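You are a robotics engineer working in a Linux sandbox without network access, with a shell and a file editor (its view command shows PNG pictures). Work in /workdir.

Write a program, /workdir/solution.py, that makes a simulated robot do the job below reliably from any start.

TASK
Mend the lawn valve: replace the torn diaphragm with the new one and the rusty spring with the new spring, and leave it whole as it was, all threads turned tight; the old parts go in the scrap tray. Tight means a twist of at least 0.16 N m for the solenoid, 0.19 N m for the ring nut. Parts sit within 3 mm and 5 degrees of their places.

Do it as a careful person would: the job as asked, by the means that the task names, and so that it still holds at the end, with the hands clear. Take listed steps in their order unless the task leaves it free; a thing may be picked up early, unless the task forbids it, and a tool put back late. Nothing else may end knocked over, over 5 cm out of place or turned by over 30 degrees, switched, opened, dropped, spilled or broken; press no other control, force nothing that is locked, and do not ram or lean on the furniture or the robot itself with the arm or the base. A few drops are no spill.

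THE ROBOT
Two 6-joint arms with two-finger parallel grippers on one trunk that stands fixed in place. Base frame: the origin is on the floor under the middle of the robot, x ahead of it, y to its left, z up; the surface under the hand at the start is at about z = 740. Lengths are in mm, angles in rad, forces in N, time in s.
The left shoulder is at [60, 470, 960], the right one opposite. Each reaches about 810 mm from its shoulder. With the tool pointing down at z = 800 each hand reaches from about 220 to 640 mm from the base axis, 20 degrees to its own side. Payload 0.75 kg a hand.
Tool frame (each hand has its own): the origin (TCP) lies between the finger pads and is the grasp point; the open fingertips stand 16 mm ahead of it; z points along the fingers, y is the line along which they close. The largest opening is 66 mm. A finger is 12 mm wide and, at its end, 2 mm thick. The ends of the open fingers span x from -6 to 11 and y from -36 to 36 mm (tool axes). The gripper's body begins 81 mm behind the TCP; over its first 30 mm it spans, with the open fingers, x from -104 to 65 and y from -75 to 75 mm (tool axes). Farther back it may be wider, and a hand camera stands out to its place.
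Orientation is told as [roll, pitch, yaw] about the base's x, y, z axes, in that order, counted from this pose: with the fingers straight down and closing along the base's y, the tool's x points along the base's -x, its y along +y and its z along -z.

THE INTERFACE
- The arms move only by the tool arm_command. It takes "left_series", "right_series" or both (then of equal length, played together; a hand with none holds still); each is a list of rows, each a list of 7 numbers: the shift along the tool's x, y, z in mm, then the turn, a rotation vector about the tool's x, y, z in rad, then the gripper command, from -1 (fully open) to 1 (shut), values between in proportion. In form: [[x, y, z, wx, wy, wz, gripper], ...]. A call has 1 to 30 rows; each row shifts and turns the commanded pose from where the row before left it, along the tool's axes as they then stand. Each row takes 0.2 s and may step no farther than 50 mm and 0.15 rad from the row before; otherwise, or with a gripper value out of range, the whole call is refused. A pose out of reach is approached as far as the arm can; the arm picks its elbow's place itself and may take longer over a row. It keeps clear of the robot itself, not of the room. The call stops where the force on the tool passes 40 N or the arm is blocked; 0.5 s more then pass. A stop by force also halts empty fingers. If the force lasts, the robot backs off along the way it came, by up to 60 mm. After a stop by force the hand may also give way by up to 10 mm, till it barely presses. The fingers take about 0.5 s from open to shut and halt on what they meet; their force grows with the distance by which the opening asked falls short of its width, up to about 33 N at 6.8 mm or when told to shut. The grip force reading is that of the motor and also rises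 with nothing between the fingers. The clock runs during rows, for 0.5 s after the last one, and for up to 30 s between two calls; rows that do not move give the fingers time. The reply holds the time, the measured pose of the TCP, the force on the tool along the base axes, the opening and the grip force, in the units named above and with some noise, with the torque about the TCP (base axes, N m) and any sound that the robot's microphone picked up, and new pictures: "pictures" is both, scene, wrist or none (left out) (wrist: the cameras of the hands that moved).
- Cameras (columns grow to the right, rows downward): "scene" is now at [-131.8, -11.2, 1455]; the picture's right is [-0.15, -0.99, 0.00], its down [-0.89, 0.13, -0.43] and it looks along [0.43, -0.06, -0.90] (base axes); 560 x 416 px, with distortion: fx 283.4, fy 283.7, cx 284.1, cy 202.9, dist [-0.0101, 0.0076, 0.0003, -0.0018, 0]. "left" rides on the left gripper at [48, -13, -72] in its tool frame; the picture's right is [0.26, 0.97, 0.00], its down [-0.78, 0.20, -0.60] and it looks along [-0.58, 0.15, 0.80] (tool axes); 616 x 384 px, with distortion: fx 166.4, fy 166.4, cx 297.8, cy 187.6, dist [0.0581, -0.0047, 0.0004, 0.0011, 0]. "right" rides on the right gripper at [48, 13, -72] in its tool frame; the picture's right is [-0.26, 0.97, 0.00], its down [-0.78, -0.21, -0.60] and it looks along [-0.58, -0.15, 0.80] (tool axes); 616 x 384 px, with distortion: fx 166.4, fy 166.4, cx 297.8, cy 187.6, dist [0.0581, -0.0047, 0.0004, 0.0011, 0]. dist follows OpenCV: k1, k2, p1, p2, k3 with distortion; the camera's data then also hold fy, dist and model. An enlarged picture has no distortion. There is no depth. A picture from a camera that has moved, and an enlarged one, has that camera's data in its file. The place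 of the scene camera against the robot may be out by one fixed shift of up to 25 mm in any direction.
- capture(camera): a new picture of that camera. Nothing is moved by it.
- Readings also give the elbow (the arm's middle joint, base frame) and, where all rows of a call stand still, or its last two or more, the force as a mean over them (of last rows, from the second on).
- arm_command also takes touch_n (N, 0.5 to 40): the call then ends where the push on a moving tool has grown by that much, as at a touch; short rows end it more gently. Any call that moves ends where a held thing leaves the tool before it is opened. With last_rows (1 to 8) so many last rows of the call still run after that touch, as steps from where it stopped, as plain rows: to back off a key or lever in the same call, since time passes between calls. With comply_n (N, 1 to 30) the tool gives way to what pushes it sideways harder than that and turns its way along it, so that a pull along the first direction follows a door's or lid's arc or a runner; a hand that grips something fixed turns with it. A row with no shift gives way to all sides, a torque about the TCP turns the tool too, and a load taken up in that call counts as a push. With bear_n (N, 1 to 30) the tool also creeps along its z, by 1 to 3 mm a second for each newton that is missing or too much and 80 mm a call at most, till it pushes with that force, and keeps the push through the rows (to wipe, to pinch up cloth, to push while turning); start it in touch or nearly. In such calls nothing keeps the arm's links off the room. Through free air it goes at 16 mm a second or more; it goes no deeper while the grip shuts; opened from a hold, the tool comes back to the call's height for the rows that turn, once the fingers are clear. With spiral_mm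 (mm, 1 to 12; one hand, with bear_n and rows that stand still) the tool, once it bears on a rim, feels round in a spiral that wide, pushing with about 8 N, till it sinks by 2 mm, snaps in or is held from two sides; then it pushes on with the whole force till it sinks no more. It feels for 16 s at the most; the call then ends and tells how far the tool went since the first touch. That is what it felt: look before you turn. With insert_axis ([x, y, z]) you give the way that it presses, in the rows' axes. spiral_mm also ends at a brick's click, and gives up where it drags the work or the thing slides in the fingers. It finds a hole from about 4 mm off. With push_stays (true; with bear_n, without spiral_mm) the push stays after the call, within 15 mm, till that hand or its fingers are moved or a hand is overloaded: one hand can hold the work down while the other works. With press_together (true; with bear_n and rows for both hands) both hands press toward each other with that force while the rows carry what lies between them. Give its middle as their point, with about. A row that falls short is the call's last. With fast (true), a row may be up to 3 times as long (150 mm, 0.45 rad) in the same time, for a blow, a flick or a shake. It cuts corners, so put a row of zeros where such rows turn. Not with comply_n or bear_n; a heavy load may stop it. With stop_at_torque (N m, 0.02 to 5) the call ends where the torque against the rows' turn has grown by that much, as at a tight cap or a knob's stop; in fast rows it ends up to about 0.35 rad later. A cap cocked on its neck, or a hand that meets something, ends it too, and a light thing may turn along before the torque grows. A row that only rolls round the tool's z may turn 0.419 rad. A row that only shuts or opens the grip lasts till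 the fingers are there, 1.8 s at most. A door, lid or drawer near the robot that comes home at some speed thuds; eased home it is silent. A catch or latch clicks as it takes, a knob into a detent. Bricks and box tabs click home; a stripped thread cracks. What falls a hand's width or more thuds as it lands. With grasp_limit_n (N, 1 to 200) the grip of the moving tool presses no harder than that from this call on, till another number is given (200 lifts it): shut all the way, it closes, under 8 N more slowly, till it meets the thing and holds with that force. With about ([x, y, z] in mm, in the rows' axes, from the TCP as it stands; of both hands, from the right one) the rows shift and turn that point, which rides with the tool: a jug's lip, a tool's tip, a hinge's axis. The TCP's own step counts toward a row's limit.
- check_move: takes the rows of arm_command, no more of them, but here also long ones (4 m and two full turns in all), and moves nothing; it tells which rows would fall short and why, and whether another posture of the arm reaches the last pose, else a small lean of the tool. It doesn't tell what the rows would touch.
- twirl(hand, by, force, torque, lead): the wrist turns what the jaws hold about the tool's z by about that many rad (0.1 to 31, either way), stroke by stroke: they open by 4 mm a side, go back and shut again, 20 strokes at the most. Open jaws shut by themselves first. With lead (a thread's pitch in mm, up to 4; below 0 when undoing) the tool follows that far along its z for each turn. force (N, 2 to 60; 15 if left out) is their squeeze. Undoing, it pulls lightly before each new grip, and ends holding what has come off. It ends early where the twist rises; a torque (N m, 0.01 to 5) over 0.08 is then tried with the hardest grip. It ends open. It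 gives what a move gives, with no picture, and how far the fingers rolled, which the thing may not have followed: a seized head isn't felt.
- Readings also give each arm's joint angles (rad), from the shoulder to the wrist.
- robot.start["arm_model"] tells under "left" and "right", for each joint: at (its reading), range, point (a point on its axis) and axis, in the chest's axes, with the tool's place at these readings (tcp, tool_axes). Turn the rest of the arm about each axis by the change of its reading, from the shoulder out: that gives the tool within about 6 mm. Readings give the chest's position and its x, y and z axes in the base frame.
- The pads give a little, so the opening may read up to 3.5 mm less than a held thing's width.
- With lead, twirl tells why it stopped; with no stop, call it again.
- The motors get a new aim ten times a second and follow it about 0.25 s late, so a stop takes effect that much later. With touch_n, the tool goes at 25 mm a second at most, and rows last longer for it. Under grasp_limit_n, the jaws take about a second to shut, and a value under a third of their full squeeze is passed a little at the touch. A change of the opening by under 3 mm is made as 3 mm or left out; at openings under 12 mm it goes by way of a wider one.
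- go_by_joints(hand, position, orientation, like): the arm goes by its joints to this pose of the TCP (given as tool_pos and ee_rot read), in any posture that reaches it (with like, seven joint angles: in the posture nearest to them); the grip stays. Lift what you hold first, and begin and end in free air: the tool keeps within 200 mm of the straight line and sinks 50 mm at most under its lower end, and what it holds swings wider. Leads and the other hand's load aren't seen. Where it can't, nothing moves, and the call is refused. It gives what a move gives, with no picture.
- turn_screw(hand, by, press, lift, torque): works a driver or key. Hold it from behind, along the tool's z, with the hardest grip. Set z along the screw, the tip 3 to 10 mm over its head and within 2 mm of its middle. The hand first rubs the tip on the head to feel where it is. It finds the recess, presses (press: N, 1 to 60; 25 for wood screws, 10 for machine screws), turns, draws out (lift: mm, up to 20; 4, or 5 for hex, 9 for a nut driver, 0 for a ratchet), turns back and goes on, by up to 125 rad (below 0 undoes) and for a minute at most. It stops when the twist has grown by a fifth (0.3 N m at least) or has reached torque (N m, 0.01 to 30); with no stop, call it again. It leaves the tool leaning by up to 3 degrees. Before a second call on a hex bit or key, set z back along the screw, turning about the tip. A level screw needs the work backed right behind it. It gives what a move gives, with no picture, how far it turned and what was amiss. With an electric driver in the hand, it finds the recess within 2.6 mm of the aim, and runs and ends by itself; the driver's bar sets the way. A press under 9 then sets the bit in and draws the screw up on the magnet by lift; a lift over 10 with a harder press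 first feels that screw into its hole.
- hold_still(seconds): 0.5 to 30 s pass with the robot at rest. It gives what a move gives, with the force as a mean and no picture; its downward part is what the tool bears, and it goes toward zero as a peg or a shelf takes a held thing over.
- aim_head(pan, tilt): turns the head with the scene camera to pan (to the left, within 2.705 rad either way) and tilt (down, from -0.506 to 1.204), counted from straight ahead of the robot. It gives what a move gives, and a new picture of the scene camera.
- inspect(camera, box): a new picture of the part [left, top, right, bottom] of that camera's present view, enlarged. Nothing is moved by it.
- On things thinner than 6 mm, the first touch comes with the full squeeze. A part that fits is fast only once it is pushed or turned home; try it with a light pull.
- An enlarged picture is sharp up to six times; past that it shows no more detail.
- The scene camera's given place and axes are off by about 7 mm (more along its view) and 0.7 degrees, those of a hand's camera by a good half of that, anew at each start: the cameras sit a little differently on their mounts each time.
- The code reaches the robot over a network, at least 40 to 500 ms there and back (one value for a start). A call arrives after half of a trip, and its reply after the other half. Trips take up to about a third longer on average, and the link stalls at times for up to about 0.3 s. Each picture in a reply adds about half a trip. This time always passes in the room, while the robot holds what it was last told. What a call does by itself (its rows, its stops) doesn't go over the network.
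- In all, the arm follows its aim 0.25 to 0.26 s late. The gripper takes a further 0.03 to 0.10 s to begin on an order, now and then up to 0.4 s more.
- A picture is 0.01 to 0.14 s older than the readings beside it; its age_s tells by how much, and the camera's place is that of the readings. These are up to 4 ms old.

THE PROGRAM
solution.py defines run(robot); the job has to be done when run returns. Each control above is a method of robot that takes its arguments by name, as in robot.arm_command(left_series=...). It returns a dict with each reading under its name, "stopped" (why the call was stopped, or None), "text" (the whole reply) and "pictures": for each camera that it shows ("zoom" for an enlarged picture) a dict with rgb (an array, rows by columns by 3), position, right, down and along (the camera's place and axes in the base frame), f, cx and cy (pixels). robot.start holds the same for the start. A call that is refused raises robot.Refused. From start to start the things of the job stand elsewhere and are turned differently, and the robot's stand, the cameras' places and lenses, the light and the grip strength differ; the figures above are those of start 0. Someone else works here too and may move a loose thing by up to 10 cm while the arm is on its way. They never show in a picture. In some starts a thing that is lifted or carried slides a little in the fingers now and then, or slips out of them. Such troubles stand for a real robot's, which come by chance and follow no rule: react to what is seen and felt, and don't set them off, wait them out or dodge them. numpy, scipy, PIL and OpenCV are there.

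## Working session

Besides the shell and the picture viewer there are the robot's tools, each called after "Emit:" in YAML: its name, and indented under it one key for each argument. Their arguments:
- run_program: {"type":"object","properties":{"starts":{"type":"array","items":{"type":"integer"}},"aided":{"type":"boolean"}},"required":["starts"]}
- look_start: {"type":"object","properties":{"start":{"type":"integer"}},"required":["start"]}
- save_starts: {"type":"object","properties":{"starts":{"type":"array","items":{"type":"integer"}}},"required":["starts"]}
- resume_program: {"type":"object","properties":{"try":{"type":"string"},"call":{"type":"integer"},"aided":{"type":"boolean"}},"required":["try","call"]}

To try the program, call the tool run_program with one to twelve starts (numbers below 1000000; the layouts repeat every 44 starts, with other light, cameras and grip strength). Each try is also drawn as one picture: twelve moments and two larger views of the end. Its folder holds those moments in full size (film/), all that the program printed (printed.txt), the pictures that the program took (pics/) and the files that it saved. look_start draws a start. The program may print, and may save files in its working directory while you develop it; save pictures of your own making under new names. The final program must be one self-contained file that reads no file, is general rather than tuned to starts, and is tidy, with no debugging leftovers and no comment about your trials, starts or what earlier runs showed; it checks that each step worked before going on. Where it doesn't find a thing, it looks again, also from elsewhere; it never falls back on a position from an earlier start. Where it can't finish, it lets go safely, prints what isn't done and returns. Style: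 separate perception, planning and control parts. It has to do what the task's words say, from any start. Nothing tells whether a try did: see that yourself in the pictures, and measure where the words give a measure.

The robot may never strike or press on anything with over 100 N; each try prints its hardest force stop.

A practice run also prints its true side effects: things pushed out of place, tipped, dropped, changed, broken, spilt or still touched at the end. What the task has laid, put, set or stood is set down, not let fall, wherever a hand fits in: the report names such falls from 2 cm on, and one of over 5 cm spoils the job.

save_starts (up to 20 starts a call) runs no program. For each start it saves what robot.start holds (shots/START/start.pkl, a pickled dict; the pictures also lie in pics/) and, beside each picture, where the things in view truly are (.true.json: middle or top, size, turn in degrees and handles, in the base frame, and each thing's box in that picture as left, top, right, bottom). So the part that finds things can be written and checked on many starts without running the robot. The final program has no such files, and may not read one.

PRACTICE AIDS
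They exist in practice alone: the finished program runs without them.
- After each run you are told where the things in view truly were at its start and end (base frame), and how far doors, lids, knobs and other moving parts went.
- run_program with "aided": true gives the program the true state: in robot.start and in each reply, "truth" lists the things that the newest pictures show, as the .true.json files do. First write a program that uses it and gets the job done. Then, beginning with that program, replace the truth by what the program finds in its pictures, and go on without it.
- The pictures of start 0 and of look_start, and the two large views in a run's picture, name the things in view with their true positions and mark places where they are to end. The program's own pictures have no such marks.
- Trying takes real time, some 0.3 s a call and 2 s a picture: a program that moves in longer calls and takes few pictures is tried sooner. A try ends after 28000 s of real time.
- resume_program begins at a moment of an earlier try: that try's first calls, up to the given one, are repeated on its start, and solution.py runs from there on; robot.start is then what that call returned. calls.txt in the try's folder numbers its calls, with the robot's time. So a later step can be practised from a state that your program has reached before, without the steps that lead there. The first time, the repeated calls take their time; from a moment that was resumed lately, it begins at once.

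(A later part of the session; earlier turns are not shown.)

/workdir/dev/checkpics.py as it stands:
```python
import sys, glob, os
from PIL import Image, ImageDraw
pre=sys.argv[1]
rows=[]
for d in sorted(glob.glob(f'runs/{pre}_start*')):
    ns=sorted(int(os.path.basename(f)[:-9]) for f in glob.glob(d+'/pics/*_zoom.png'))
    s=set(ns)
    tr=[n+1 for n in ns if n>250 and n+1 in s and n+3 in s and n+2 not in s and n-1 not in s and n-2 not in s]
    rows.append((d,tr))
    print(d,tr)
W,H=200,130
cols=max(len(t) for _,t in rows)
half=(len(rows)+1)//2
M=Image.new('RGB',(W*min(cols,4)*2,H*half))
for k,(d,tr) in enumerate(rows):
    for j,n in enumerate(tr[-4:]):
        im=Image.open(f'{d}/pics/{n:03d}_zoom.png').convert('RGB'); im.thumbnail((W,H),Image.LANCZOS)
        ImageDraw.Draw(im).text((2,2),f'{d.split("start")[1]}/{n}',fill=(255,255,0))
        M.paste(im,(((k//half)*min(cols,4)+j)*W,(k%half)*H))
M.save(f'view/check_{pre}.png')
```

```bash
cd /workdir
python3 dev/checkpics.py 069; sed -n 1,424p src/e_control.py
```

```text
runs/069_start500 [460, 519, 562, 693]
runs/069_start501 [446, 466, 519, 567, 672]
runs/069_start502 [497, 554, 584, 635, 770]
runs/069_start503 [421, 459, 527, 642]
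runs/069_start504 [394, 454, 513, 613]
runs/069_start505 [399, 445, 502, 607]
runs/069_start506 [465, 512, 532, 746]
runs/069_start507 [364, 469, 524, 652]
runs/069_start508 [410, 569, 623]
runs/069_start509 [442, 508, 548, 643]
runs/069_start510 [345, 440, 493, 605]
runs/069_start511 [396, 507, 687]


# ======================================================================== control: one arm with its hand and camera

DECK_EDGE = 185.0
DECK = block([-400, -720, 0], [DECK_EDGE, 720, 830])     # the robot's own body
PAD = np.array([2.0, 0.0, 11.0])                         # the point of the tool that a grip is centred on
Hold = namedtuple('Hold', 'part pose')             # a part in the fingers, with its pose in the tool's axes


class Trouble(Exception):
    """A step did not work."""


class Lost(Trouble):
    """A part cannot be found anywhere."""


class Blocked(Trouble):
    """Something is in the way of a hand that was to go to this pose."""

    def __init__(self, side, tool):
        super().__init__(f'something is in the way of the {side} hand')
        self.tool = tool


class Slip(Trouble):
    """A part has left the fingers with the tool in this pose."""

    def __init__(self, part, tool):
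        super().__init__(f'the {part.name} slipped out of the fingers')
        self.part, self.tool = part, tool


class Chain:
    """Kinematics of one arm as its motors read it: waist, shoulder, elbow, forearm, wrist pitch, wrist roll.

    The arms are mirror images; sense makes their joints count alike."""
    JOINTS = [0, 1, 3, 4, 5, 6]

    def __init__(self, model, chest):
        mirror = np.sign(model['axis'][0][2])
        self.sense = np.array([mirror, 1, 1, mirror, 1, -mirror])
        self.zero = self.angles(model['at'])
        self.limits = np.sort(np.array(model['range'])[self.JOINTS] * self.sense[:, None])
        self.points = chest.at(np.array(model['point'])[self.JOINTS])
        self.axes = unit(np.array(model['axis'])[self.JOINTS] * self.sense[:, None]) @ chest.R.T
        u, _, v = np.linalg.svd(np.array(model['tool_axes']).T)
        self.tool = chest @ Pose(model['tcp'], u @ v)
        self.shoulder = self.points[1]
        self.span = norm(self.points[2] - self.shoulder) + norm(self.points[4] - self.points[2])
        self.hand = norm(self.tool.p - self.points[4])

    def angles(self, readings):
        return np.array(readings)[self.JOINTS] * self.sense

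    def forward(self, q):
        """The tool's pose and the joints' axes and points."""
        link, axes, points = Pose(np.zeros(3)), [], []
        for axis, point, rotation in zip(self.axes, self.points, turn(self.axes * (q - self.zero)[:, None])):
            axes.append(link.R @ axis)
            points.append(link.at(point))
            link = link @ Pose(point - rotation @ point, rotation)
        return link @ self.tool, np.array(axes), np.array(points)

    def jacobian(self, q):
        tool, axes, points = self.forward(q)
        return np.hstack([np.cross(axes, tool.p - points), axes]).T

    def solve(self, goal, q, pose_at=None):
        """The joint angles near q that bring the tool (or what pose_at makes of the angles) to the goal."""
        scale = np.array([1, 1, 1, 200, 200, 200.0])
        for _ in range(50):
            pose = pose_at(q) if pose_at else self.forward(q)[0]
            miss = np.r_[goal.p - pose.p, turn_vector(goal.R @ pose.R.T)] * scale
            slope = self.jacobian(q) * scale[:, None]
            step = np.linalg.solve(slope.T @ slope + 4 * np.eye(6), slope.T @ miss)
            q = q + step * min(1.0, 0.3 / max(np.abs(step).max(), 1e-9))
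            q[2] = max(q[2], 0.22)
            if np.abs(step).max() < 2e-5:
                break
        return q


class Link:
    """The robot, with its latest readings."""

    def __init__(self, robot):
        self.robot, self.readings = robot, robot.start

    def call(self, name, **arguments):
        reply = getattr(self.robot, name)(**arguments)
        if 'left_tool_pos' in reply:
            self.readings = reply
        return reply


class Head:
    """The scene camera; shift is the error of its place, and gains undo its colour cast."""

    def __init__(self, link):
        self.link, self.shift, self.gains = link, np.zeros(3), np.ones(3)
        self.picture = link.readings['pictures']['scene']

    def view_of(self, picture):
        view = View(picture, camera_pose(picture).shifted(self.shift), self.gains)
        view.blockers = [DECK]
        return view

    def aim(self, pan, tilt):
        self.picture = self.link.call('aim_head', pan=pan, tilt=tilt)['pictures']['scene']
        return self.view_of(self.picture)

    def look(self, points, margin=2):
        box = box_around(self.view_of(self.picture), points, margin)
        return self.view_of(self.link.call('inspect', camera='scene', box=box)['pictures']['zoom'])


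class Hand:
    """Poses given to and by a Hand are its readings, corrected by what its camera has seen."""
    # How far a joint's aim has to turn back before the joint follows, and how far it may lead the joint.
    SLACK = np.array([0.006, 0.022, 0.009, 0.005, 0.006, 0.009])
    LEAD = np.array([[-0.018, -0.06, -0.04, -0.03, -0.025, -0.025], [0.018, 0.022, 0.04, 0.03, 0.025, 0.025]])
    SPARE_REACH = 20.0     # nearer than this to its full stretch the arm cannot be steered finely
    ROLL_END = 2.75        # of the wrist's strokes

    def __init__(self, link, side):
        self.link, self.side = link, side
        start = link.readings
        self.chain = Chain(start['arm_model'][side], Pose(start['chest position'], np.array(start['chest axes']).T))
        self.raw_camera = start['pictures'][side]
        s = 1 if side == 'left' else -1
        self.nominal_mount = camera_pose({
            'position': [48.3, -12.8 * s, -72.4], 'right': [0.256 * s, 0.9667, 0],
            'down': [-0.7757, 0.2055 * s, -0.5968], 'along': [-0.5768, 0.1528 * s, 0.8024]})
        self.mount = self.nominal_mount
        self.camera_bias = self.read().p - (camera_pose(self.raw_camera) @ self.mount.inverse()).p
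        self.twist = np.zeros(2)       # error of the read orientation about the forearm and the wrist's pitch axis
        self.shift = np.zeros(3)       # error of the read place
        self.gains = np.ones(3)        # these undo the camera's colour cast
        self.opening = OPEN
        self.hold = None
        self.resync()

    # ---- state

    def reading(self, name):
        return self.link.readings[f'{self.side}_{name}']

    def read(self):
        return Pose(self.reading('tool_pos'), Rotation.from_euler('xyz', self.reading('ee_rot')).as_matrix() @ TOOL_DOWN)

    @property
    def width(self):
        return float(self.reading('gripper_width'))

    @property
    def pressed(self):
        """Whether something bears the tool up with more than the joints' friction would show."""
        return self.reading('contact_force')[2] > 19

    def joints(self, read=None):
        return self.chain.solve(read or self.read(), self.chain.angles(self.reading('joint angles')))

    def pose_at(self, q):
        tool, axes, _ = self.chain.forward(q)
        return Pose(tool.p + self.shift, turn(self.twist @ axes[3:5]) @ tool.R)

    def pose(self):
        return self.pose_at(self.joints())

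    def resync(self):
        """Start afresh from where the arm is, after the robot has set its aim by itself."""
        self.aim, self.way = self.joints(), np.zeros(6)

    def rebase(self):
        """In free air, tell the robot the aim outright, since the sum of the rows drifts away from it."""
        self.resync()
        pose, like = self.chain.forward(self.aim)[0], np.zeros(7)
        like[Chain.JOINTS] = self.aim * self.chain.sense
        try:
            self.link.call('go_by_joints', hand=self.side, position=pose.p.tolist(), like=like.tolist(),
                           orientation=Rotation.from_matrix(pose.R @ TOOL_DOWN).as_euler('xyz').tolist())
        except self.link.robot.Refused:
            pass

    def level_by(self, axis):
        """Correct the read orientation so that a direction, seen in a thing that stands upright, points up."""
        axes = self.chain.forward(self.joints())[1][3:5]
        self.twist = self.twist + np.linalg.solve(axes[:, :2].T, turn_vector(swing(axis, UP))[:2])

    # ---- reach

    @property
    def shoulder(self):
        return self.chain.shoulder + self.shift

    def bearing(self, place):
        return float(np.arctan2(*(np.asarray(place) - self.shoulder)[1::-1]))

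    def down(self, place, roll=0.0):
        """The tool pointing down at a place, the camera toward the shoulder unless rolled."""
        return Pose(place, pointing_down(self.bearing(place) + roll))

    def spare_reach(self, pose):
        outward = heading(self.bearing(pose.p))
        error = turn(self.twist @ [outward, np.cross(UP, outward)])
        return self.chain.span - norm(pose.p - self.chain.hand * error.T @ pose.axis - self.shoulder) - self.SPARE_REACH

    def within_reach(self, pose, point=PAD):
        """The pose, leaned outward about a point of the tool as little as the arm's length demands."""
        pivot, across = pose.at(point), np.cross(heading(self.bearing(pose.p)), UP)
        for lean in np.arange(0, 1.0, 0.005):
            rotation = turn(across * lean)
            leaned = Pose(pivot + rotation @ (pose.p - pivot), rotation @ pose.R)
            if self.spare_reach(leaned) > 0:
                return leaned
        raise Trouble(f'the {self.side} hand cannot reach {np.round(pose.p)}')

    def joints_for(self, pose):
        q = self.joints()
        q[0] += wrap(self.bearing(pose.p) - self.bearing(self.pose_at(q).p))
        q = self.chain.solve(pose, q, self.pose_at)
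        q[5] = wrap(q[5])
        return np.clip(q, self.chain.limits[:, 0] + 0.02, self.chain.limits[:, 1] - 0.02)

    def can_take(self, *poses):
        """Whether the arm gets through these poses in an easy posture, clear of the robot's own body."""
        rows, last = [], self.aim
        for pose in map(self.within_reach, poses):
            q = self.joints_for(pose)
            if norm(self.pose_at(q).p - pose.p) > 2 or abs(q[3]) > 1.4 or q[4] < 0.2 or abs(q[5]) > self.ROLL_END + 0.2:
                return False
            rows, last = rows + self.rows_between(last, q, 150, 0.9), q
        return 'every row is in reach' in self.link.call('check_move', **{f'{self.side}_series': rows[:30]})

    # ---- moving

    def send(self, rows, may_stop=False, give=55, **options):
        for first in range(0, len(rows), 30):
            stopped = self.link.call('arm_command', **{f'{self.side}_series': rows[first:first + 30]}, **options)['stopped']
            if first + 30 >= len(rows) and norm(self.chain.forward(self.aim)[0].p - self.read().p) > give:
                stopped = stopped or 'it fell short'
            if stopped:
                self.resync()
            if self.hold and self.width < self.hold.part.width - 5:
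                part, self.hold = self.hold.part, None
                raise Slip(part, self.pose())
            if stopped and not may_stop:
                raise Trouble(f'the {self.side} arm was stopped: {stopped}')
            if stopped:
                return False
        return True

    def row(self, shift=(0, 0, 0), rotation=(0, 0, 0)):
        return [float(v) for v in (*shift, *rotation, np.clip(1 - 2 * self.opening / OPEN, -1, 1))]

    def rows_between(self, first, second, step, turn_step):
        """Rows along the straight line between the poses at two sets of joint angles."""
        start, end = self.chain.forward(first)[0], self.chain.forward(second)[0]
        turned = max(norm(turn_vector(start.R.T @ end.R)), 1.2 * abs(second[5] - first[5]), np.abs(second - first).max())
        count = int(max(norm(end.p - start.p) / step, turned / turn_step)) + 1
        rows, last = [], start
        for part in np.arange(1, count + 1) / count:
            pose = Pose(start.p + part * (end.p - start.p), self.chain.forward(first + part * (second - first))[0].R)
            rows.append(self.row(last.local(pose.p), turn_vector(last.R.T @ pose.R)))
            last = pose
        return rows

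    def rows_to(self, aim, step=30.0):
        rows, self.aim = self.rows_between(self.aim, aim, step, min(0.12, step / 150)), aim
        return rows

    def nudge(self, change, least=0.0015, step=30.0):
        """Turn the joints by so much from where they are, taking up each one's slack."""
        q, moving = self.joints(), np.abs(change) > least
        way = np.where(moving, np.sign(change), self.way)
        aim = q + np.clip(self.aim - q + (way - self.way) * self.SLACK / 2, *self.LEAD) + change * moving
        aim[2] = max(aim[2], 0.26)
        self.way = way
        self.send(self.rows_to(aim, step))

    def move(self, pose, step=30.0):
        self.nudge(self.joints_for(self.within_reach(pose)) - self.joints(), step=step)

    def roll(self, by, rate=0.4, **options):
        """Turn the tool about its own z, with the last joint alone."""
        count = int(abs(by) / rate) + 1
        self.aim = self.aim - [0, 0, 0, 0, 0, by]
        return self.send([self.row(rotation=(0, 0, by / count))] * count, **options)

    def roll_to(self, angle):
        self.roll(self.aim[5] - angle)

    def twist_to(self, torque, step, count):
        """Turn what the fingers grip by so many fine steps at most, till it is this tight; tells whether it is."""
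        for _ in range(count):
            self.roll(step)
            if -self.pose().axis @ self.reading('moment') > torque:
                return True
        return False

    def screw_home(self, torque, step, end=-ROLL_END):
        """Turn what the fingers grip slowly till it is this tight or the wrist is at the end; tells whether it is tight."""
        while not self.twist_to(torque, step, 8):
            if self.aim[5] < end + 0.05:
                return False
            self.roll(min(1.45, self.aim[5] - end), 0.05, may_stop=True, stop_at_torque=0.15)
        return True

    def trim(self, miss, point):
        """Shift a point of the tool a little on the level with the wrist, whose joints stick least."""
        q = self.joints()
        _, axes, points = self.chain.forward(q)
        slope = np.cross(axes[3:5], self.pose_at(q).at(point) - self.shift - points[3:5])[:, :2].T
        self.nudge(np.r_[0, 0, 0, np.linalg.solve(slope, miss[:2]), 0], 0.0012, 10)

    def settle(self, pose, across=0.7, along=1.5, point=PAD):
        """Bring a point of the tool to where it is in this pose, within these bounds on the level and in height."""
        pose = self.within_reach(pose, point)
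        goal, wanted = self.joints_for(pose), pose.at(point)
        for attempt in range(18):
            now, ease = self.pose(), max(1.0, attempt / 7)
            miss = (wanted - now.at(point)) / ease
            placed = abs(miss[2]) < along and angle_between(pose.axis, now.axis) < 0.025 * ease
            if placed and norm(miss[:2]) < across:
                return
            if self.pressed:
                raise Blocked(self.side, pose)
            if placed and norm(miss[:2]) < 4:
                self.trim(miss * ease, point)
            else:
                self.nudge(goal - self.joints(), 0.003, 12)
        raise Trouble(f'the {self.side} hand did not get within {np.round(wanted - self.pose().at(point), 1)} mm of its place')

    def lower(self, pose, point, steer=0.0):
        """Let a point of the tool down in short steps to where it is in this pose, or till something bears it.

        The wrist keeps it finely over that place for the first steer mm. Returns how far above it the point has stayed."""
        wanted, start, owed = pose.at(point), self.pose().at(point)[2], 0.0
        free_lead = self.aim - self.joints()
        for _ in range(40):
            before = self.pose().at(point)
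            if before[2] - wanted[2] < 0.7 or owed > 6.5 or self.pressed:
                break
            if start - before[2] < steer and owed < 3 and apart(before, wanted) > 0.9:
                self.trim(wanted - before, point)
            here, step = self.pose(), min(3.0, before[2] - wanted[2] + 1)
            aside = (wanted - here.at(point)) * [1, 1, 0]
            aside = unit(aside) * np.clip(norm(aside) - 0.8, 0, 2.5)
            if owed < 1.5:
                free_lead = self.aim - self.joints()
            self.nudge(self.joints_for(self.within_reach(here.shifted(aside - UP * step), point)) - self.joints(), 0.0005, 10)
            owed = max(0.0, 0.8 * owed + step - (here.at(point) - self.pose().at(point))[2])
        if owed > 3 or self.pressed:
            self.send(self.rows_to(self.joints() + free_lead, 10))
        return self.pose().at(point)[2] - wanted[2]

    def draw(self, by, point):
        """Slide what the fingers grip along the bench, however far the soft arm gives before it follows; then slacken."""
        start, lead = self.pose(), self.aim - self.joints()
        for pulled in np.arange(5, norm(by) + 70, 5):
            if (self.pose().at(point) - start.at(point)) @ unit(by) > norm(by) - 3:
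                break
            self.send(self.rows_to(self.joints_for(start.shifted(unit(by) * pulled)) + lead, 10), give=90)
        moved = start.shifted((self.pose().at(point) - start.at(point)) * [1, 1, 0])
        self.send(self.rows_to(self.joints_for(moved) + lead, 10))

    def grip(self, opening, force=None):
        """Move the fingers, with each joint's aim taken back to the middle of its slack, where it does not creep."""
        aim, self.way = self.aim - self.way * self.SLACK / 2, np.zeros(6)
        rows = self.rows_to(aim)
        self.opening = opening
        self.send(rows + [self.row()] * 2, **({'grasp_limit_n': force} if force else {}))
        return self.width

    # ---- seeing

    def look(self, points=None, margin=2):
        """A picture from the hand's camera: all it sees, or an enlargement of the part that holds these points."""
        if points is None:
            picture = self.link.call('capture', camera=self.side)['pictures'][self.side]
        else:
            box = box_around(View(self.raw_camera, self.pose() @ self.mount), points, margin)
            picture = self.link.call('inspect', camera=self.side, box=box)['pictures']['zoom']
        view = View(picture, gains=self.gains)
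        view.joints = self.joints((view.camera @ self.nominal_mount.inverse()).shifted(self.camera_bias))
        return self.place_view(view)

    def look_about(self):
        for angle in (0, 2.1, -2.1):
            self.roll_to(angle)
            yield self.look()

    def place_view(self, view):
        """Set where one of its pictures was taken from, by all that the hand knows of its errors now."""
        view.tool = self.pose_at(view.joints)
        view.camera = view.tool @ self.mount
        view.blockers = [hull.placed(view.tool) for hull in finger_hulls(self.width)] + [DECK]
        return view

    def calibrate(self):
        """Find how the camera sits on its mount from where it sees the fingertips."""
        view = self.look(self.pose().at(finger_shape(self.width)(None).points), margin=18)
        view.blockers = []
        found = fit_fingers(view, view.tool, self.width)
        if found.share > 0.85:
            self.mount = found.pose.inverse() @ view.camera
        return found.share > 0.85

    def sight_in(self, seen, true):
        """Turn the camera about the fingertips so that what it saw at one point of the tool's axes lies at another."""
        tips = UP * FINGER_END
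        rotation = swing(seen - tips, true - tips)
        self.mount = Pose(tips - rotation @ tips, rotation) @ self.mount


def box_around(view, points, margin):
    """The part of a picture that holds the points, no smaller than what can be enlarged sharply."""
    pixels = view.project(points).reshape(-1, 2).clip(0, view.size - 1)
    low, high = pixels.min(0) - margin, pixels.max(0) + margin
    half = np.minimum(np.maximum((high - low) / 2, view.size / 12), view.size / 2)
    middle = ((low + high) / 2).clip(half, view.size - half)
    return [int(round(v)) for v in (*(middle - half), *(middle + half))]
```

View /workdir/view/check_069.png

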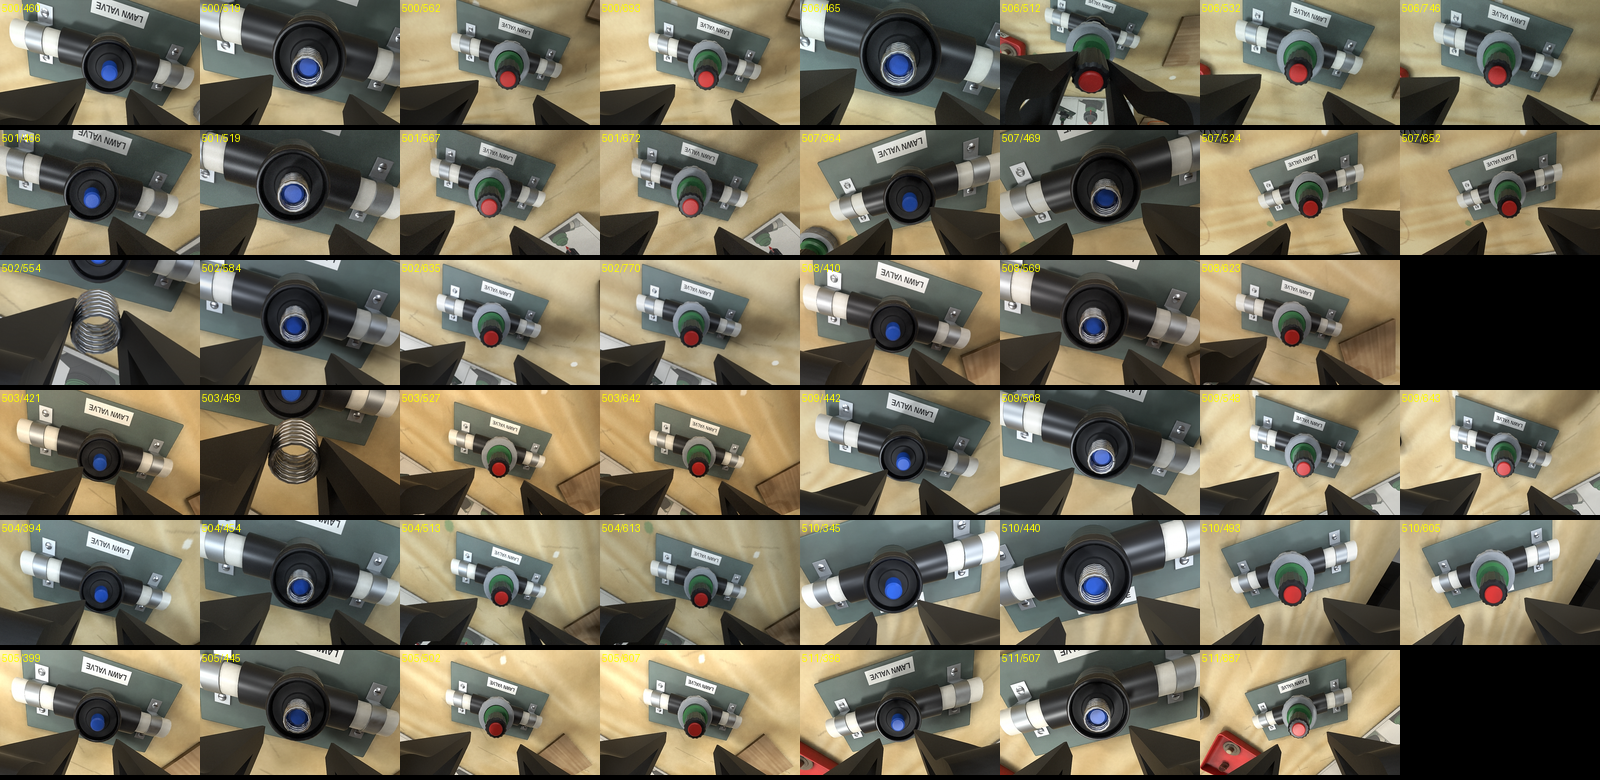

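Emit:
run_program:
  starts: [524,525,526,527,528,529,530,531,532,533,534,535]

```text
start 524: the program ran to its end; ended at 559 s after 524 calls; force stops 0; side effects: none; picture: runs/070_start524/film.png
truly, at the start (base frame, mm): lawn valve body middle [349.0, 203.0, 775.0], turned -88.0 degrees; new diaphragm middle [317.0, 504.0, 758.0], turned -14.0 degrees; new spring middle [446.0, 468.0, 751.0], turned 6.0 degrees; valve bonnet middle [349.0, 203.0, 823.0], turned -88.0 degrees; solenoid middle [349.0, 203.0, 856.0], turned -88.0 degrees; ring nut middle [349.0, 203.0, 810.0], turned -88.0 degrees; scrap top [316.0, -183.0, 744.0], turned -68.0 degrees; diffuser middle [260.0, 0.0, 752.0], turned -79.0 degrees; scrap tray middle [316.0, -183.0, 754.0], turned -68.0 degrees; valve spares board middle [289.0, 477.0, 744.0], turned -72.0 degrees
truly, at the end (base frame, mm): lawn valve body middle [349.0, 205.0, 775.0], turned -88.0 degrees; valve bonnet middle [350.0, 205.0, 823.0], turned -88.0 degrees; solenoid middle [350.0, 205.0, 856.0], turned -88.0 degrees; ring nut middle [349.0, 205.0, 810.0], turned 31.0 degrees; torn diaphragm middle [291.0, -156.0, 754.0], turned -142.0 degrees; rusty spring middle [318.0, -216.0, 755.0], turned -166.0 degrees; scrap top [316.0, -182.0, 744.0], turned -68.0 degrees; valve spares board middle [289.0, 477.0, 744.0], turned -72.0 degrees; diffuser middle [460.0, -320.0, 752.0], turned -4.0 degrees; carbon mini cartridge middle [580.0, -360.0, 783.0], turned 10.0 degrees; scrap tray middle [316.0, -182.0, 754.0], turned -68.0 degrees
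The valve is mended and the old parts are in the scrap tray.

start 525: the program ran to its end; ended at 913 s after 682 calls; force stops 0; side effects: none; picture: runs/070_start525/film.png
truly, at the start (base frame, mm): lawn valve body middle [445.0, 47.0, 775.0], turned -109.0 degrees; new diaphragm middle [366.0, 384.0, 758.0], turned -80.0 degrees; new spring middle [317.0, 293.0, 760.0], turned 30.0 degrees; valve bonnet middle [445.0, 47.0, 823.0], turned -109.0 degrees; solenoid middle [445.0, 47.0, 856.0], turned -109.0 degrees; ring nut middle [445.0, 47.0, 810.0], turned -109.0 degrees; scrap top [271.0, -255.0, 744.0], turned -99.0 degrees; diffuser middle [260.0, -100.0, 752.0], turned -79.0 degrees; scrap tray middle [271.0, -255.0, 754.0], turned -99.0 degrees; valve spares board middle [333.0, 376.0, 744.0], turned -100.0 degrees
truly, at the end (base frame, mm): lawn valve body middle [445.0, 48.0, 775.0], turned -109.0 degrees; new spring middle [444.0, 48.0, 815.0], turned 51.0 degrees; valve bonnet middle [444.0, 48.0, 823.0], turned -126.0 degrees; solenoid middle [444.0, 48.0, 856.0], turned -126.0 degrees; ring nut middle [445.0, 48.0, 810.0], turned 14.0 degrees; torn diaphragm middle [263.0, -221.0, 754.0], turned -158.0 degrees; rusty spring middle [257.0, -284.0, 755.0], turned -156.0 degrees; scrap top [272.0, -255.0, 744.0], turned -99.0 degrees; valve spares board middle [333.0, 376.0, 744.0], turned -100.0 degrees; diffuser middle [460.0, -420.0, 752.0], turned -4.0 degrees; scrap tray middle [272.0, -255.0, 754.0], turned -99.0 degrees; carbon mini cartridge middle [580.0, -460.0, 783.0], turned 10.0 degrees
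The valve is mended and the old parts are in the scrap tray.

start 526: the program ran to its end; ended at 618 s after 544 calls; force stops 0; side effects: none; picture: runs/070_start526/film.png
truly, at the start (base frame, mm): lawn valve body middle [311.0, 101.0, 775.0], turned -134.0 degrees; new diaphragm middle [252.0, 375.0, 758.0], turned 10.0 degrees; new spring middle [317.0, 242.0, 760.0], turned 13.0 degrees; valve bonnet middle [311.0, 101.0, 823.0], turned -134.0 degrees; solenoid middle [311.0, 101.0, 856.0], turned -134.0 degrees; ring nut middle [311.0, 101.0, 810.0], turned -134.0 degrees; scrap top [378.0, -275.0, 744.0], turned -112.0 degrees; diffuser middle [210.0, -150.0, 752.0], turned -79.0 degrees; scrap tray middle [378.0, -275.0, 754.0], turned -112.0 degrees; leaflet middle [672.0, 5.0, 873.0], turned -73.0 degrees; valve spares board middle [309.0, 323.0, 744.0], turned -91.0 degrees
truly, at the end (base frame, mm): lawn valve body middle [312.0, 101.0, 775.0], turned -134.0 degrees; new diaphragm middle [311.0, 102.0, 809.0], turned 45.0 degrees; new spring middle [310.0, 102.0, 815.0], turned 8.0 degrees; valve bonnet middle [311.0, 102.0, 823.0], turned -136.0 degrees; solenoid middle [311.0, 102.0, 856.0], turned -136.0 degrees; ring nut middle [312.0, 101.0, 810.0], turned -21.0 degrees; torn diaphragm middle [379.0, -238.0, 754.0], turned -78.0 degrees; rusty spring middle [356.0, -299.0, 755.0], turned -152.0 degrees; scrap top [377.0, -272.0, 744.0], turned -112.0 degrees; diffuser middle [410.0, -470.0, 752.0], turned -4.0 degrees; valve spares board middle [309.0, 323.0, 744.0], turned -91.0 degrees; carbon mini cartridge middle [530.0, -510.0, 783.0], turned 10.0 degrees; scrap tray middle [377.0, -272.0, 754.0], turned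 -112.0 degrees; diffuser middle [210.0, -150.0, 752.0], turned -79.0 degrees
The valve is mended and the old parts are in the scrap tray.

start 527: the program ran to its end; ended at 770 s after 604 calls; force stops 0; side effects: none; picture: runs/070_start527/film.png
truly, at the start (base frame, mm): lawn valve body middle [435.0, -9.0, 775.0], turned -114.0 degrees; new diaphragm middle [463.0, 148.0, 750.0], turned 155.0 degrees; new spring middle [547.0, 402.0, 751.0], turned -123.0 degrees; valve bonnet middle [435.0, -9.0, 823.0], turned -114.0 degrees; solenoid middle [435.0, -9.0, 856.0], turned -114.0 degrees; ring nut middle [435.0, -9.0, 810.0], turned -114.0 degrees; scrap top [379.0, -384.0, 744.0], turned -90.0 degrees; diffuser middle [360.0, -200.0, 752.0], turned -79.0 degrees; valve spares board middle [470.0, 280.0, 744.0], turned -90.0 degrees; scrap tray middle [379.0, -384.0, 754.0], turned -90.0 degrees
truly, at the end (base frame, mm): lawn valve body middle [415.0, -34.0, 775.0], turned -115.0 degrees; new spring middle [416.0, -34.0, 815.0], turned 98.0 degrees; valve bonnet middle [415.0, -34.0, 823.0], turned -112.0 degrees; solenoid middle [415.0, -34.0, 856.0], turned -112.0 degrees; ring nut middle [415.0, -34.0, 810.0], turned -7.0 degrees; torn diaphragm middle [366.0, -363.0, 754.0], turned -79.0 degrees; rusty spring middle [371.0, -422.0, 755.0], turned -81.0 degrees; scrap top [378.0, -384.0, 744.0], turned -90.0 degrees; scrap tray middle [378.0, -384.0, 754.0], turned -90.0 degrees; diffuser middle [560.0, -520.0, 752.0], turned -4.0 degrees; diffuser middle [360.0, -200.0, 752.0], turned -79.0 degrees; valve spares board middle [470.0, 280.0, 744.0], turned -90.0 degrees
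The valve is mended and the old parts are in the scrap tray.

start 528: the program ran to its end; ended at 641 s after 571 calls; force stops 0; side effects: none; picture: runs/070_start528/film.png
truly, at the start (base frame, mm): lawn valve body middle [305.0, -13.0, 775.0], turned -59.0 degrees; new diaphragm middle [427.0, 162.0, 750.0], turned 12.0 degrees; new spring middle [284.0, 215.0, 760.0], turned -118.0 degrees; valve bonnet middle [305.0, -13.0, 823.0], turned -59.0 degrees; solenoid middle [305.0, -13.0, 856.0], turned -59.0 degrees; ring nut middle [305.0, -13.0, 810.0], turned -59.0 degrees; scrap top [379.0, -317.0, 744.0], turned -100.0 degrees; scrap tray middle [379.0, -317.0, 754.0], turned -100.0 degrees; diffuser middle [210.0, -200.0, 752.0], turned -79.0 degrees; valve spares board middle [304.0, 281.0, 744.0], turned -77.0 degrees; leaflet middle [667.0, -93.0, 873.0], turned -90.0 degrees; diffuser middle [410.0, -520.0, 752.0], turned -4.0 degrees
truly, at the end (base frame, mm): lawn valve body middle [305.0, -13.0, 775.0], turned -59.0 degrees; new spring middle [306.0, -12.0, 815.0], turned 151.0 degrees; valve bonnet middle [305.0, -13.0, 823.0], turned -60.0 degrees; solenoid middle [305.0, -13.0, 856.0], turned -60.0 degrees; ring nut middle [305.0, -13.0, 810.0], turned 56.0 degrees; torn diaphragm middle [375.0, -284.0, 753.0], turned 1.0 degrees; rusty spring middle [364.0, -342.0, 755.0], turned 76.0 degrees; scrap top [380.0, -317.0, 744.0], turned -100.0 degrees; diffuser middle [410.0, -520.0, 752.0], turned -4.0 degrees; valve spares board middle [304.0, 281.0, 744.0], turned -77.0 degrees; scrap tray middle [380.0, -317.0, 754.0], turned -100.0 degrees; carbon mini cartridge middle [530.0, -560.0, 783.0], turned 10.0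 degrees; diffuser middle [210.0, -200.0, 752.0], turned -79.0 degrees
The valve is mended and the old parts are in the scrap tray.

start 529: the program ran to its end; ended at 759 s after 669 calls; force stops 0; side effects: none; picture: runs/070_start529/film.png
truly, at the start (base frame, mm): lawn valve body middle [462.0, 32.0, 775.0], turned -113.0 degrees; new diaphragm middle [529.0, 254.0, 758.0], turned -5.0 degrees; new spring middle [375.0, 265.0, 751.0], turned -139.0 degrees; valve bonnet middle [462.0, 32.0, 823.0], turned -113.0 degrees; solenoid middle [462.0, 32.0, 856.0], turned -113.0 degrees; ring nut middle [462.0, 32.0, 810.0], turned -113.0 degrees; scrap top [493.0, -335.0, 744.0], turned -101.0 degrees; diffuser middle [360.0, -150.0, 752.0], turned -79.0 degrees; valve spares board middle [470.0, 330.0, 744.0], turned -90.0 degrees; scrap tray middle [493.0, -335.0, 754.0], turned -101.0 degrees
truly, at the end (base frame, mm): lawn valve body middle [442.0, 54.0, 775.0], turned -113.0 degrees; new spring middle [441.0, 54.0, 815.0], turned -130.0 degrees; valve bonnet middle [442.0, 54.0, 823.0], turned -120.0 degrees; solenoid middle [442.0, 54.0, 856.0], turned -120.0 degrees; ring nut middle [442.0, 54.0, 810.0], turned -18.0 degrees; torn diaphragm middle [484.0, -304.0, 754.0], turned 158.0 degrees; rusty spring middle [488.0, -371.0, 755.0], turned -135.0 degrees; scrap top [498.0, -339.0, 744.0], turned -100.0 degrees; valve spares board middle [470.0, 330.0, 744.0], turned -90.0 degrees; scrap tray middle [498.0, -339.0, 754.0], turned -100.0 degrees; diffuser middle [560.0, -470.0, 752.0], turned -4.0 degrees; diffuser middle [360.0, -150.0, 752.0], turned -79.0 degrees; carbon mini cartridge middle [680.0, -510.0, 783.0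], turned 10.0 degrees
The valve is mended and the old parts are in the scrap tray.

start 530: the program ran to its end; ended at 760 s after 549 calls; force stops 0; side effects: none; picture: runs/070_start530/film.png
truly, at the start (base frame, mm): lawn valve body middle [473.0, 95.0, 775.0], turned -94.0 degrees; new diaphragm middle [308.0, 468.0, 750.0], turned -89.0 degrees; new spring middle [420.0, 295.0, 760.0], turned -155.0 degrees; valve bonnet middle [473.0, 95.0, 823.0], turned -94.0 degrees; solenoid middle [473.0, 95.0, 856.0], turned -94.0 degrees; ring nut middle [473.0, 95.0, 810.0], turned -94.0 degrees; scrap top [375.0, -191.0, 744.0], turned -123.0 degrees; diffuser middle [310.0, -50.0, 752.0], turned -79.0 degrees; scrap tray middle [375.0, -191.0, 754.0], turned -123.0 degrees; valve spares board middle [382.0, 376.0, 744.0], turned -102.0 degrees
truly, at the end (base frame, mm): lawn valve body middle [473.0, 96.0, 775.0], turned -95.0 degrees; new diaphragm middle [473.0, 96.0, 809.0], turned -95.0 degrees; new spring middle [472.0, 97.0, 815.0], turned -134.0 degrees; valve bonnet middle [473.0, 95.0, 823.0], turned -87.0 degrees; solenoid middle [473.0, 95.0, 856.0], turned -87.0 degrees; ring nut middle [473.0, 96.0, 810.0], turned 7.0 degrees; torn diaphragm middle [386.0, -161.0, 753.0], turned 173.0 degrees; rusty spring middle [351.0, -209.0, 755.0], turned -166.0 degrees; scrap top [375.0, -187.0, 744.0], turned -123.0 degrees; valve spares board middle [382.0, 376.0, 744.0], turned -102.0 degrees; diffuser middle [510.0, -370.0, 752.0], turned -4.0 degrees; scrap tray middle [375.0, -187.0, 754.0], turned -123.0 degrees; carbon mini cartridge middle [630.0, -410.0, 783.0], turned 10.0 degrees
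The valve is mended and the old parts are in the scrap tray.

start 531: the program ran to its end; ended at 811 s after 601 calls; force stops 0; side effects: none; picture: runs/070_start531/film.png
truly, at the start (base frame, mm): lawn valve body middle [316.0, 8.0, 775.0], turned -75.0 degrees; new spring middle [238.0, 366.0, 760.0], turned -33.0 degrees; valve bonnet middle [316.0, 8.0, 823.0], turned -75.0 degrees; solenoid middle [316.0, 8.0, 856.0], turned -75.0 degrees; ring nut middle [316.0, 8.0, 810.0], turned -75.0 degrees; scrap top [275.0, -297.0, 744.0], turned -68.0 degrees; diffuser middle [210.0, -150.0, 752.0], turned -79.0 degrees; scrap tray middle [275.0, -297.0, 754.0], turned -68.0 degrees; valve spares board middle [265.0, 288.0, 744.0], turned -100.0 degrees; leaflet middle [639.0, 5.0, 873.0], turned -93.0 degrees; diffuser middle [410.0, -470.0, 752.0], turned -4.0 degrees
truly, at the end (base frame, mm): lawn valve body middle [316.0, 8.0, 775.0], turned -75.0 degrees; new diaphragm middle [315.0, 8.0, 809.0], turned 166.0 degrees; new spring middle [315.0, 8.0, 815.0], turned 154.0 degrees; valve bonnet middle [315.0, 8.0, 823.0], turned -95.0 degrees; solenoid middle [315.0, 8.0, 856.0], turned -95.0 degrees; ring nut middle [316.0, 8.0, 810.0], turned 43.0 degrees; torn diaphragm middle [250.0, -270.0, 754.0], turned -92.0 degrees; rusty spring middle [275.0, -328.0, 755.0], turned 151.0 degrees; scrap top [275.0, -296.0, 744.0], turned -68.0 degrees; diffuser middle [410.0, -470.0, 752.0], turned -4.0 degrees; scrap tray middle [275.0, -296.0, 754.0], turned -68.0 degrees; valve spares board middle [265.0, 289.0, 744.0], turned -100.0 degrees; carbon mini cartridge middle [530.0, -510.0, 783.0], turned 10.0 degrees; diffuser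 middle [210.0, -150.0, 752.0], turned -79.0 degrees
The valve is mended and the old parts are in the scrap tray.

start 532: the program ran to its end; ended at 656 s after 580 calls; force stops 0; side effects: none; picture: runs/070_start532/film.png
truly, at the start (base frame, mm): lawn valve body middle [462.0, 132.0, 775.0], turned -73.0 degrees; new diaphragm middle [434.0, 478.0, 758.0], turned 131.0 degrees; new spring middle [365.0, 413.0, 760.0], turned 127.0 degrees; valve bonnet middle [462.0, 132.0, 823.0], turned -73.0 degrees; solenoid middle [462.0, 132.0, 856.0], turned -73.0 degrees; ring nut middle [462.0, 132.0, 810.0], turned -73.0 degrees; scrap top [517.0, -158.0, 744.0], turned -127.0 degrees; diffuser middle [360.0, -50.0, 752.0], turned -79.0 degrees; valve spares board middle [421.0, 405.0, 744.0], turned -59.0 degrees; scrap tray middle [517.0, -158.0, 754.0], turned -127.0 degrees
truly, at the end (base frame, mm): lawn valve body middle [461.0, 132.0, 775.0], turned -73.0 degrees; new spring middle [462.0, 132.0, 815.0], turned 159.0 degrees; valve bonnet middle [462.0, 132.0, 823.0], turned -79.0 degrees; solenoid middle [462.0, 132.0, 856.0], turned -79.0 degrees; ring nut middle [461.0, 132.0, 810.0], turned 35.0 degrees; torn diaphragm middle [523.0, -128.0, 754.0], turned -169.0 degrees; rusty spring middle [501.0, -178.0, 755.0], turned -157.0 degrees; scrap top [518.0, -158.0, 744.0], turned -127.0 degrees; valve spares board middle [422.0, 405.0, 744.0], turned -59.0 degrees; diffuser middle [560.0, -370.0, 752.0], turned -4.0 degrees; carbon mini cartridge middle [680.0, -410.0, 783.0], turned 10.0 degrees
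The valve is mended and the old parts are in the scrap tray.

start 533: the program ran to its end; ended at 639 s after 591 calls; force stops 0; side effects: none; picture: runs/070_start533/film.png
truly, at the start (base frame, mm): lawn valve body middle [350.0, 146.0, 775.0], turned -80.0 degrees; new diaphragm middle [304.0, 478.0, 755.0], turned 145.0 degrees; new spring middle [283.0, 398.0, 751.0], turned 26.0 degrees; valve bonnet middle [350.0, 146.0, 823.0], turned -80.0 degrees; solenoid middle [350.0, 146.0, 856.0], turned -80.0 degrees; ring nut middle [350.0, 146.0, 810.0], turned -80.0 degrees; scrap top [318.0, -189.0, 744.0], turned -87.0 degrees; diffuser middle [210.0, 0.0, 752.0], turned -79.0 degrees; scrap tray middle [318.0, -189.0, 754.0], turned -87.0 degrees; valve spares board middle [368.0, 533.0, 744.0], turned -77.0 degrees; leaflet middle [664.0, 152.0, 873.0], turned -93.0 degrees; diffuser middle [410.0, -320.0, 752.0], turned -4.0 degrees; carbon mini cartridge middle [530.0, -360.0, 783.0], turned 10.0 degrees
truly, at the end (base frame, mm): lawn valve body middle [350.0, 146.0, 775.0], turned -80.0 degrees; new diaphragm middle [350.0, 146.0, 809.0], turned 80.0 degrees; new spring middle [349.0, 147.0, 815.0], turned 46.0 degrees; valve bonnet middle [350.0, 146.0, 823.0], turned -82.0 degrees; solenoid middle [350.0, 146.0, 856.0], turned -82.0 degrees; ring nut middle [350.0, 146.0, 810.0], turned 39.0 degrees; torn diaphragm middle [307.0, -158.0, 754.0], turned -166.0 degrees; rusty spring middle [311.0, -219.0, 755.0], turned 81.0 degrees; scrap top [320.0, -187.0, 744.0], turned -88.0 degrees; valve spares board middle [368.0, 533.0, 744.0], turned -77.0 degrees; diffuser middle [410.0, -320.0, 752.0], turned -4.0 degrees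; carbon mini cartridge middle [530.0, -360.0, 783.0], turned 10.0 degrees; scrap tray middle [320.0, -187.0, 754.0], turned -88.0 degrees
The valve is mended and the old parts are in the scrap tray.

start 534: the program ran to its end; ended at 640 s after 585 calls; force stops 0; side effects: none; picture: runs/070_start534/film.png
truly, at the start (base frame, mm): lawn valve body middle [432.0, 106.0, 775.0], turned -40.0 degrees; new diaphragm middle [478.0, 333.0, 750.0], turned 54.0 degrees; new spring middle [486.0, 416.0, 751.0], turned 35.0 degrees; valve bonnet middle [432.0, 106.0, 823.0], turned -40.0 degrees; solenoid middle [432.0, 106.0, 856.0], turned -40.0 degrees; ring nut middle [432.0, 106.0, 810.0], turned -40.0 degrees; scrap top [345.0, -267.0, 744.0], turned -116.0 degrees; diffuser middle [260.0, -100.0, 752.0], turned -79.0 degrees; scrap tray middle [345.0, -267.0, 754.0], turned -116.0 degrees; valve spares board middle [321.0, 415.0, 744.0], turned -74.0 degrees
truly, at the end (base frame, mm): lawn valve body middle [432.0, 106.0, 775.0], turned -40.0 degrees; new diaphragm middle [432.0, 106.0, 809.0], turned -52.0 degrees; new spring middle [432.0, 106.0, 815.0], turned -94.0 degrees; valve bonnet middle [432.0, 106.0, 823.0], turned -43.0 degrees; solenoid middle [432.0, 106.0, 856.0], turned -43.0 degrees; ring nut middle [432.0, 106.0, 810.0], turned 78.0 degrees; torn diaphragm middle [350.0, -232.0, 754.0], turned 2.0 degrees; rusty spring middle [320.0, -284.0, 755.0], turned -4.0 degrees; scrap top [344.0, -266.0, 744.0], turned -116.0 degrees; valve spares board middle [321.0, 415.0, 744.0], turned -74.0 degrees; diffuser middle [460.0, -420.0, 752.0], turned -4.0 degrees; scrap tray middle [344.0, -266.0, 754.0], turned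 -116.0 degrees; carbon mini cartridge middle [580.0, -460.0, 783.0], turned 10.0 degrees; diffuser middle [260.0, -100.0, 752.0], turned -79.0 degrees
The valve is mended and the old parts are in the scrap tray.

start 535: the program ran to its end; ended at 752 s after 554 calls; force stops 0; side effects: none; picture: runs/070_start535/film.png
truly, at the start (base frame, mm): lawn valve body middle [362.0, 227.0, 775.0], turned -157.0 degrees; new diaphragm middle [367.0, 380.0, 758.0], turned -90.0 degrees; new spring middle [382.0, 471.0, 760.0], turned -21.0 degrees; valve bonnet middle [362.0, 227.0, 823.0], turned -157.0 degrees; solenoid middle [362.0, 227.0, 856.0], turned -157.0 degrees; ring nut middle [362.0, 227.0, 810.0], turned -157.0 degrees; scrap top [286.0, -185.0, 744.0], turned -76.0 degrees; diffuser middle [260.0, 0.0, 752.0], turned -79.0 degrees; valve spares board middle [328.0, 456.0, 744.0], turned -79.0 degrees; scrap tray middle [286.0, -185.0, 754.0], turned -76.0 degrees; diffuser middle [460.0, -320.0, 752.0], turned -4.0 degrees
truly, at the end (base frame, mm): lawn valve body middle [362.0, 227.0, 775.0], turned -157.0 degrees; valve bonnet middle [361.0, 226.0, 823.0], turned -163.0 degrees; solenoid middle [361.0, 226.0, 856.0], turned -163.0 degrees; ring nut middle [362.0, 227.0, 810.0], turned -41.0 degrees; torn diaphragm middle [277.0, -161.0, 754.0], turned -153.0 degrees; rusty spring middle [297.0, -222.0, 755.0], turned -169.0 degrees; scrap top [296.0, -187.0, 744.0], turned -75.0 degrees; valve spares board middle [328.0, 456.0, 744.0], turned -79.0 degrees; diffuser middle [460.0, -320.0, 752.0], turned -4.0 degrees; carbon mini cartridge middle [580.0, -360.0, 783.0], turned 10.0 degrees; scrap tray middle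 [296.0, -187.0, 754.0], turned -75.0 degrees
The valve is mended and the old parts are in the scrap tray.
```

```bash
cd /workdir
python3 dev/checkpics.py 070 >/dev/null; ls runs/069_start501; tail -3 runs/069_start501/calls.txt | cut -c1-300
```

```text
calls.txt
film
film.png
pics
printed.txt
solution.py
621 775.5 s arm_command
622 775.7 s inspect
623 779.7 s arm_command
```

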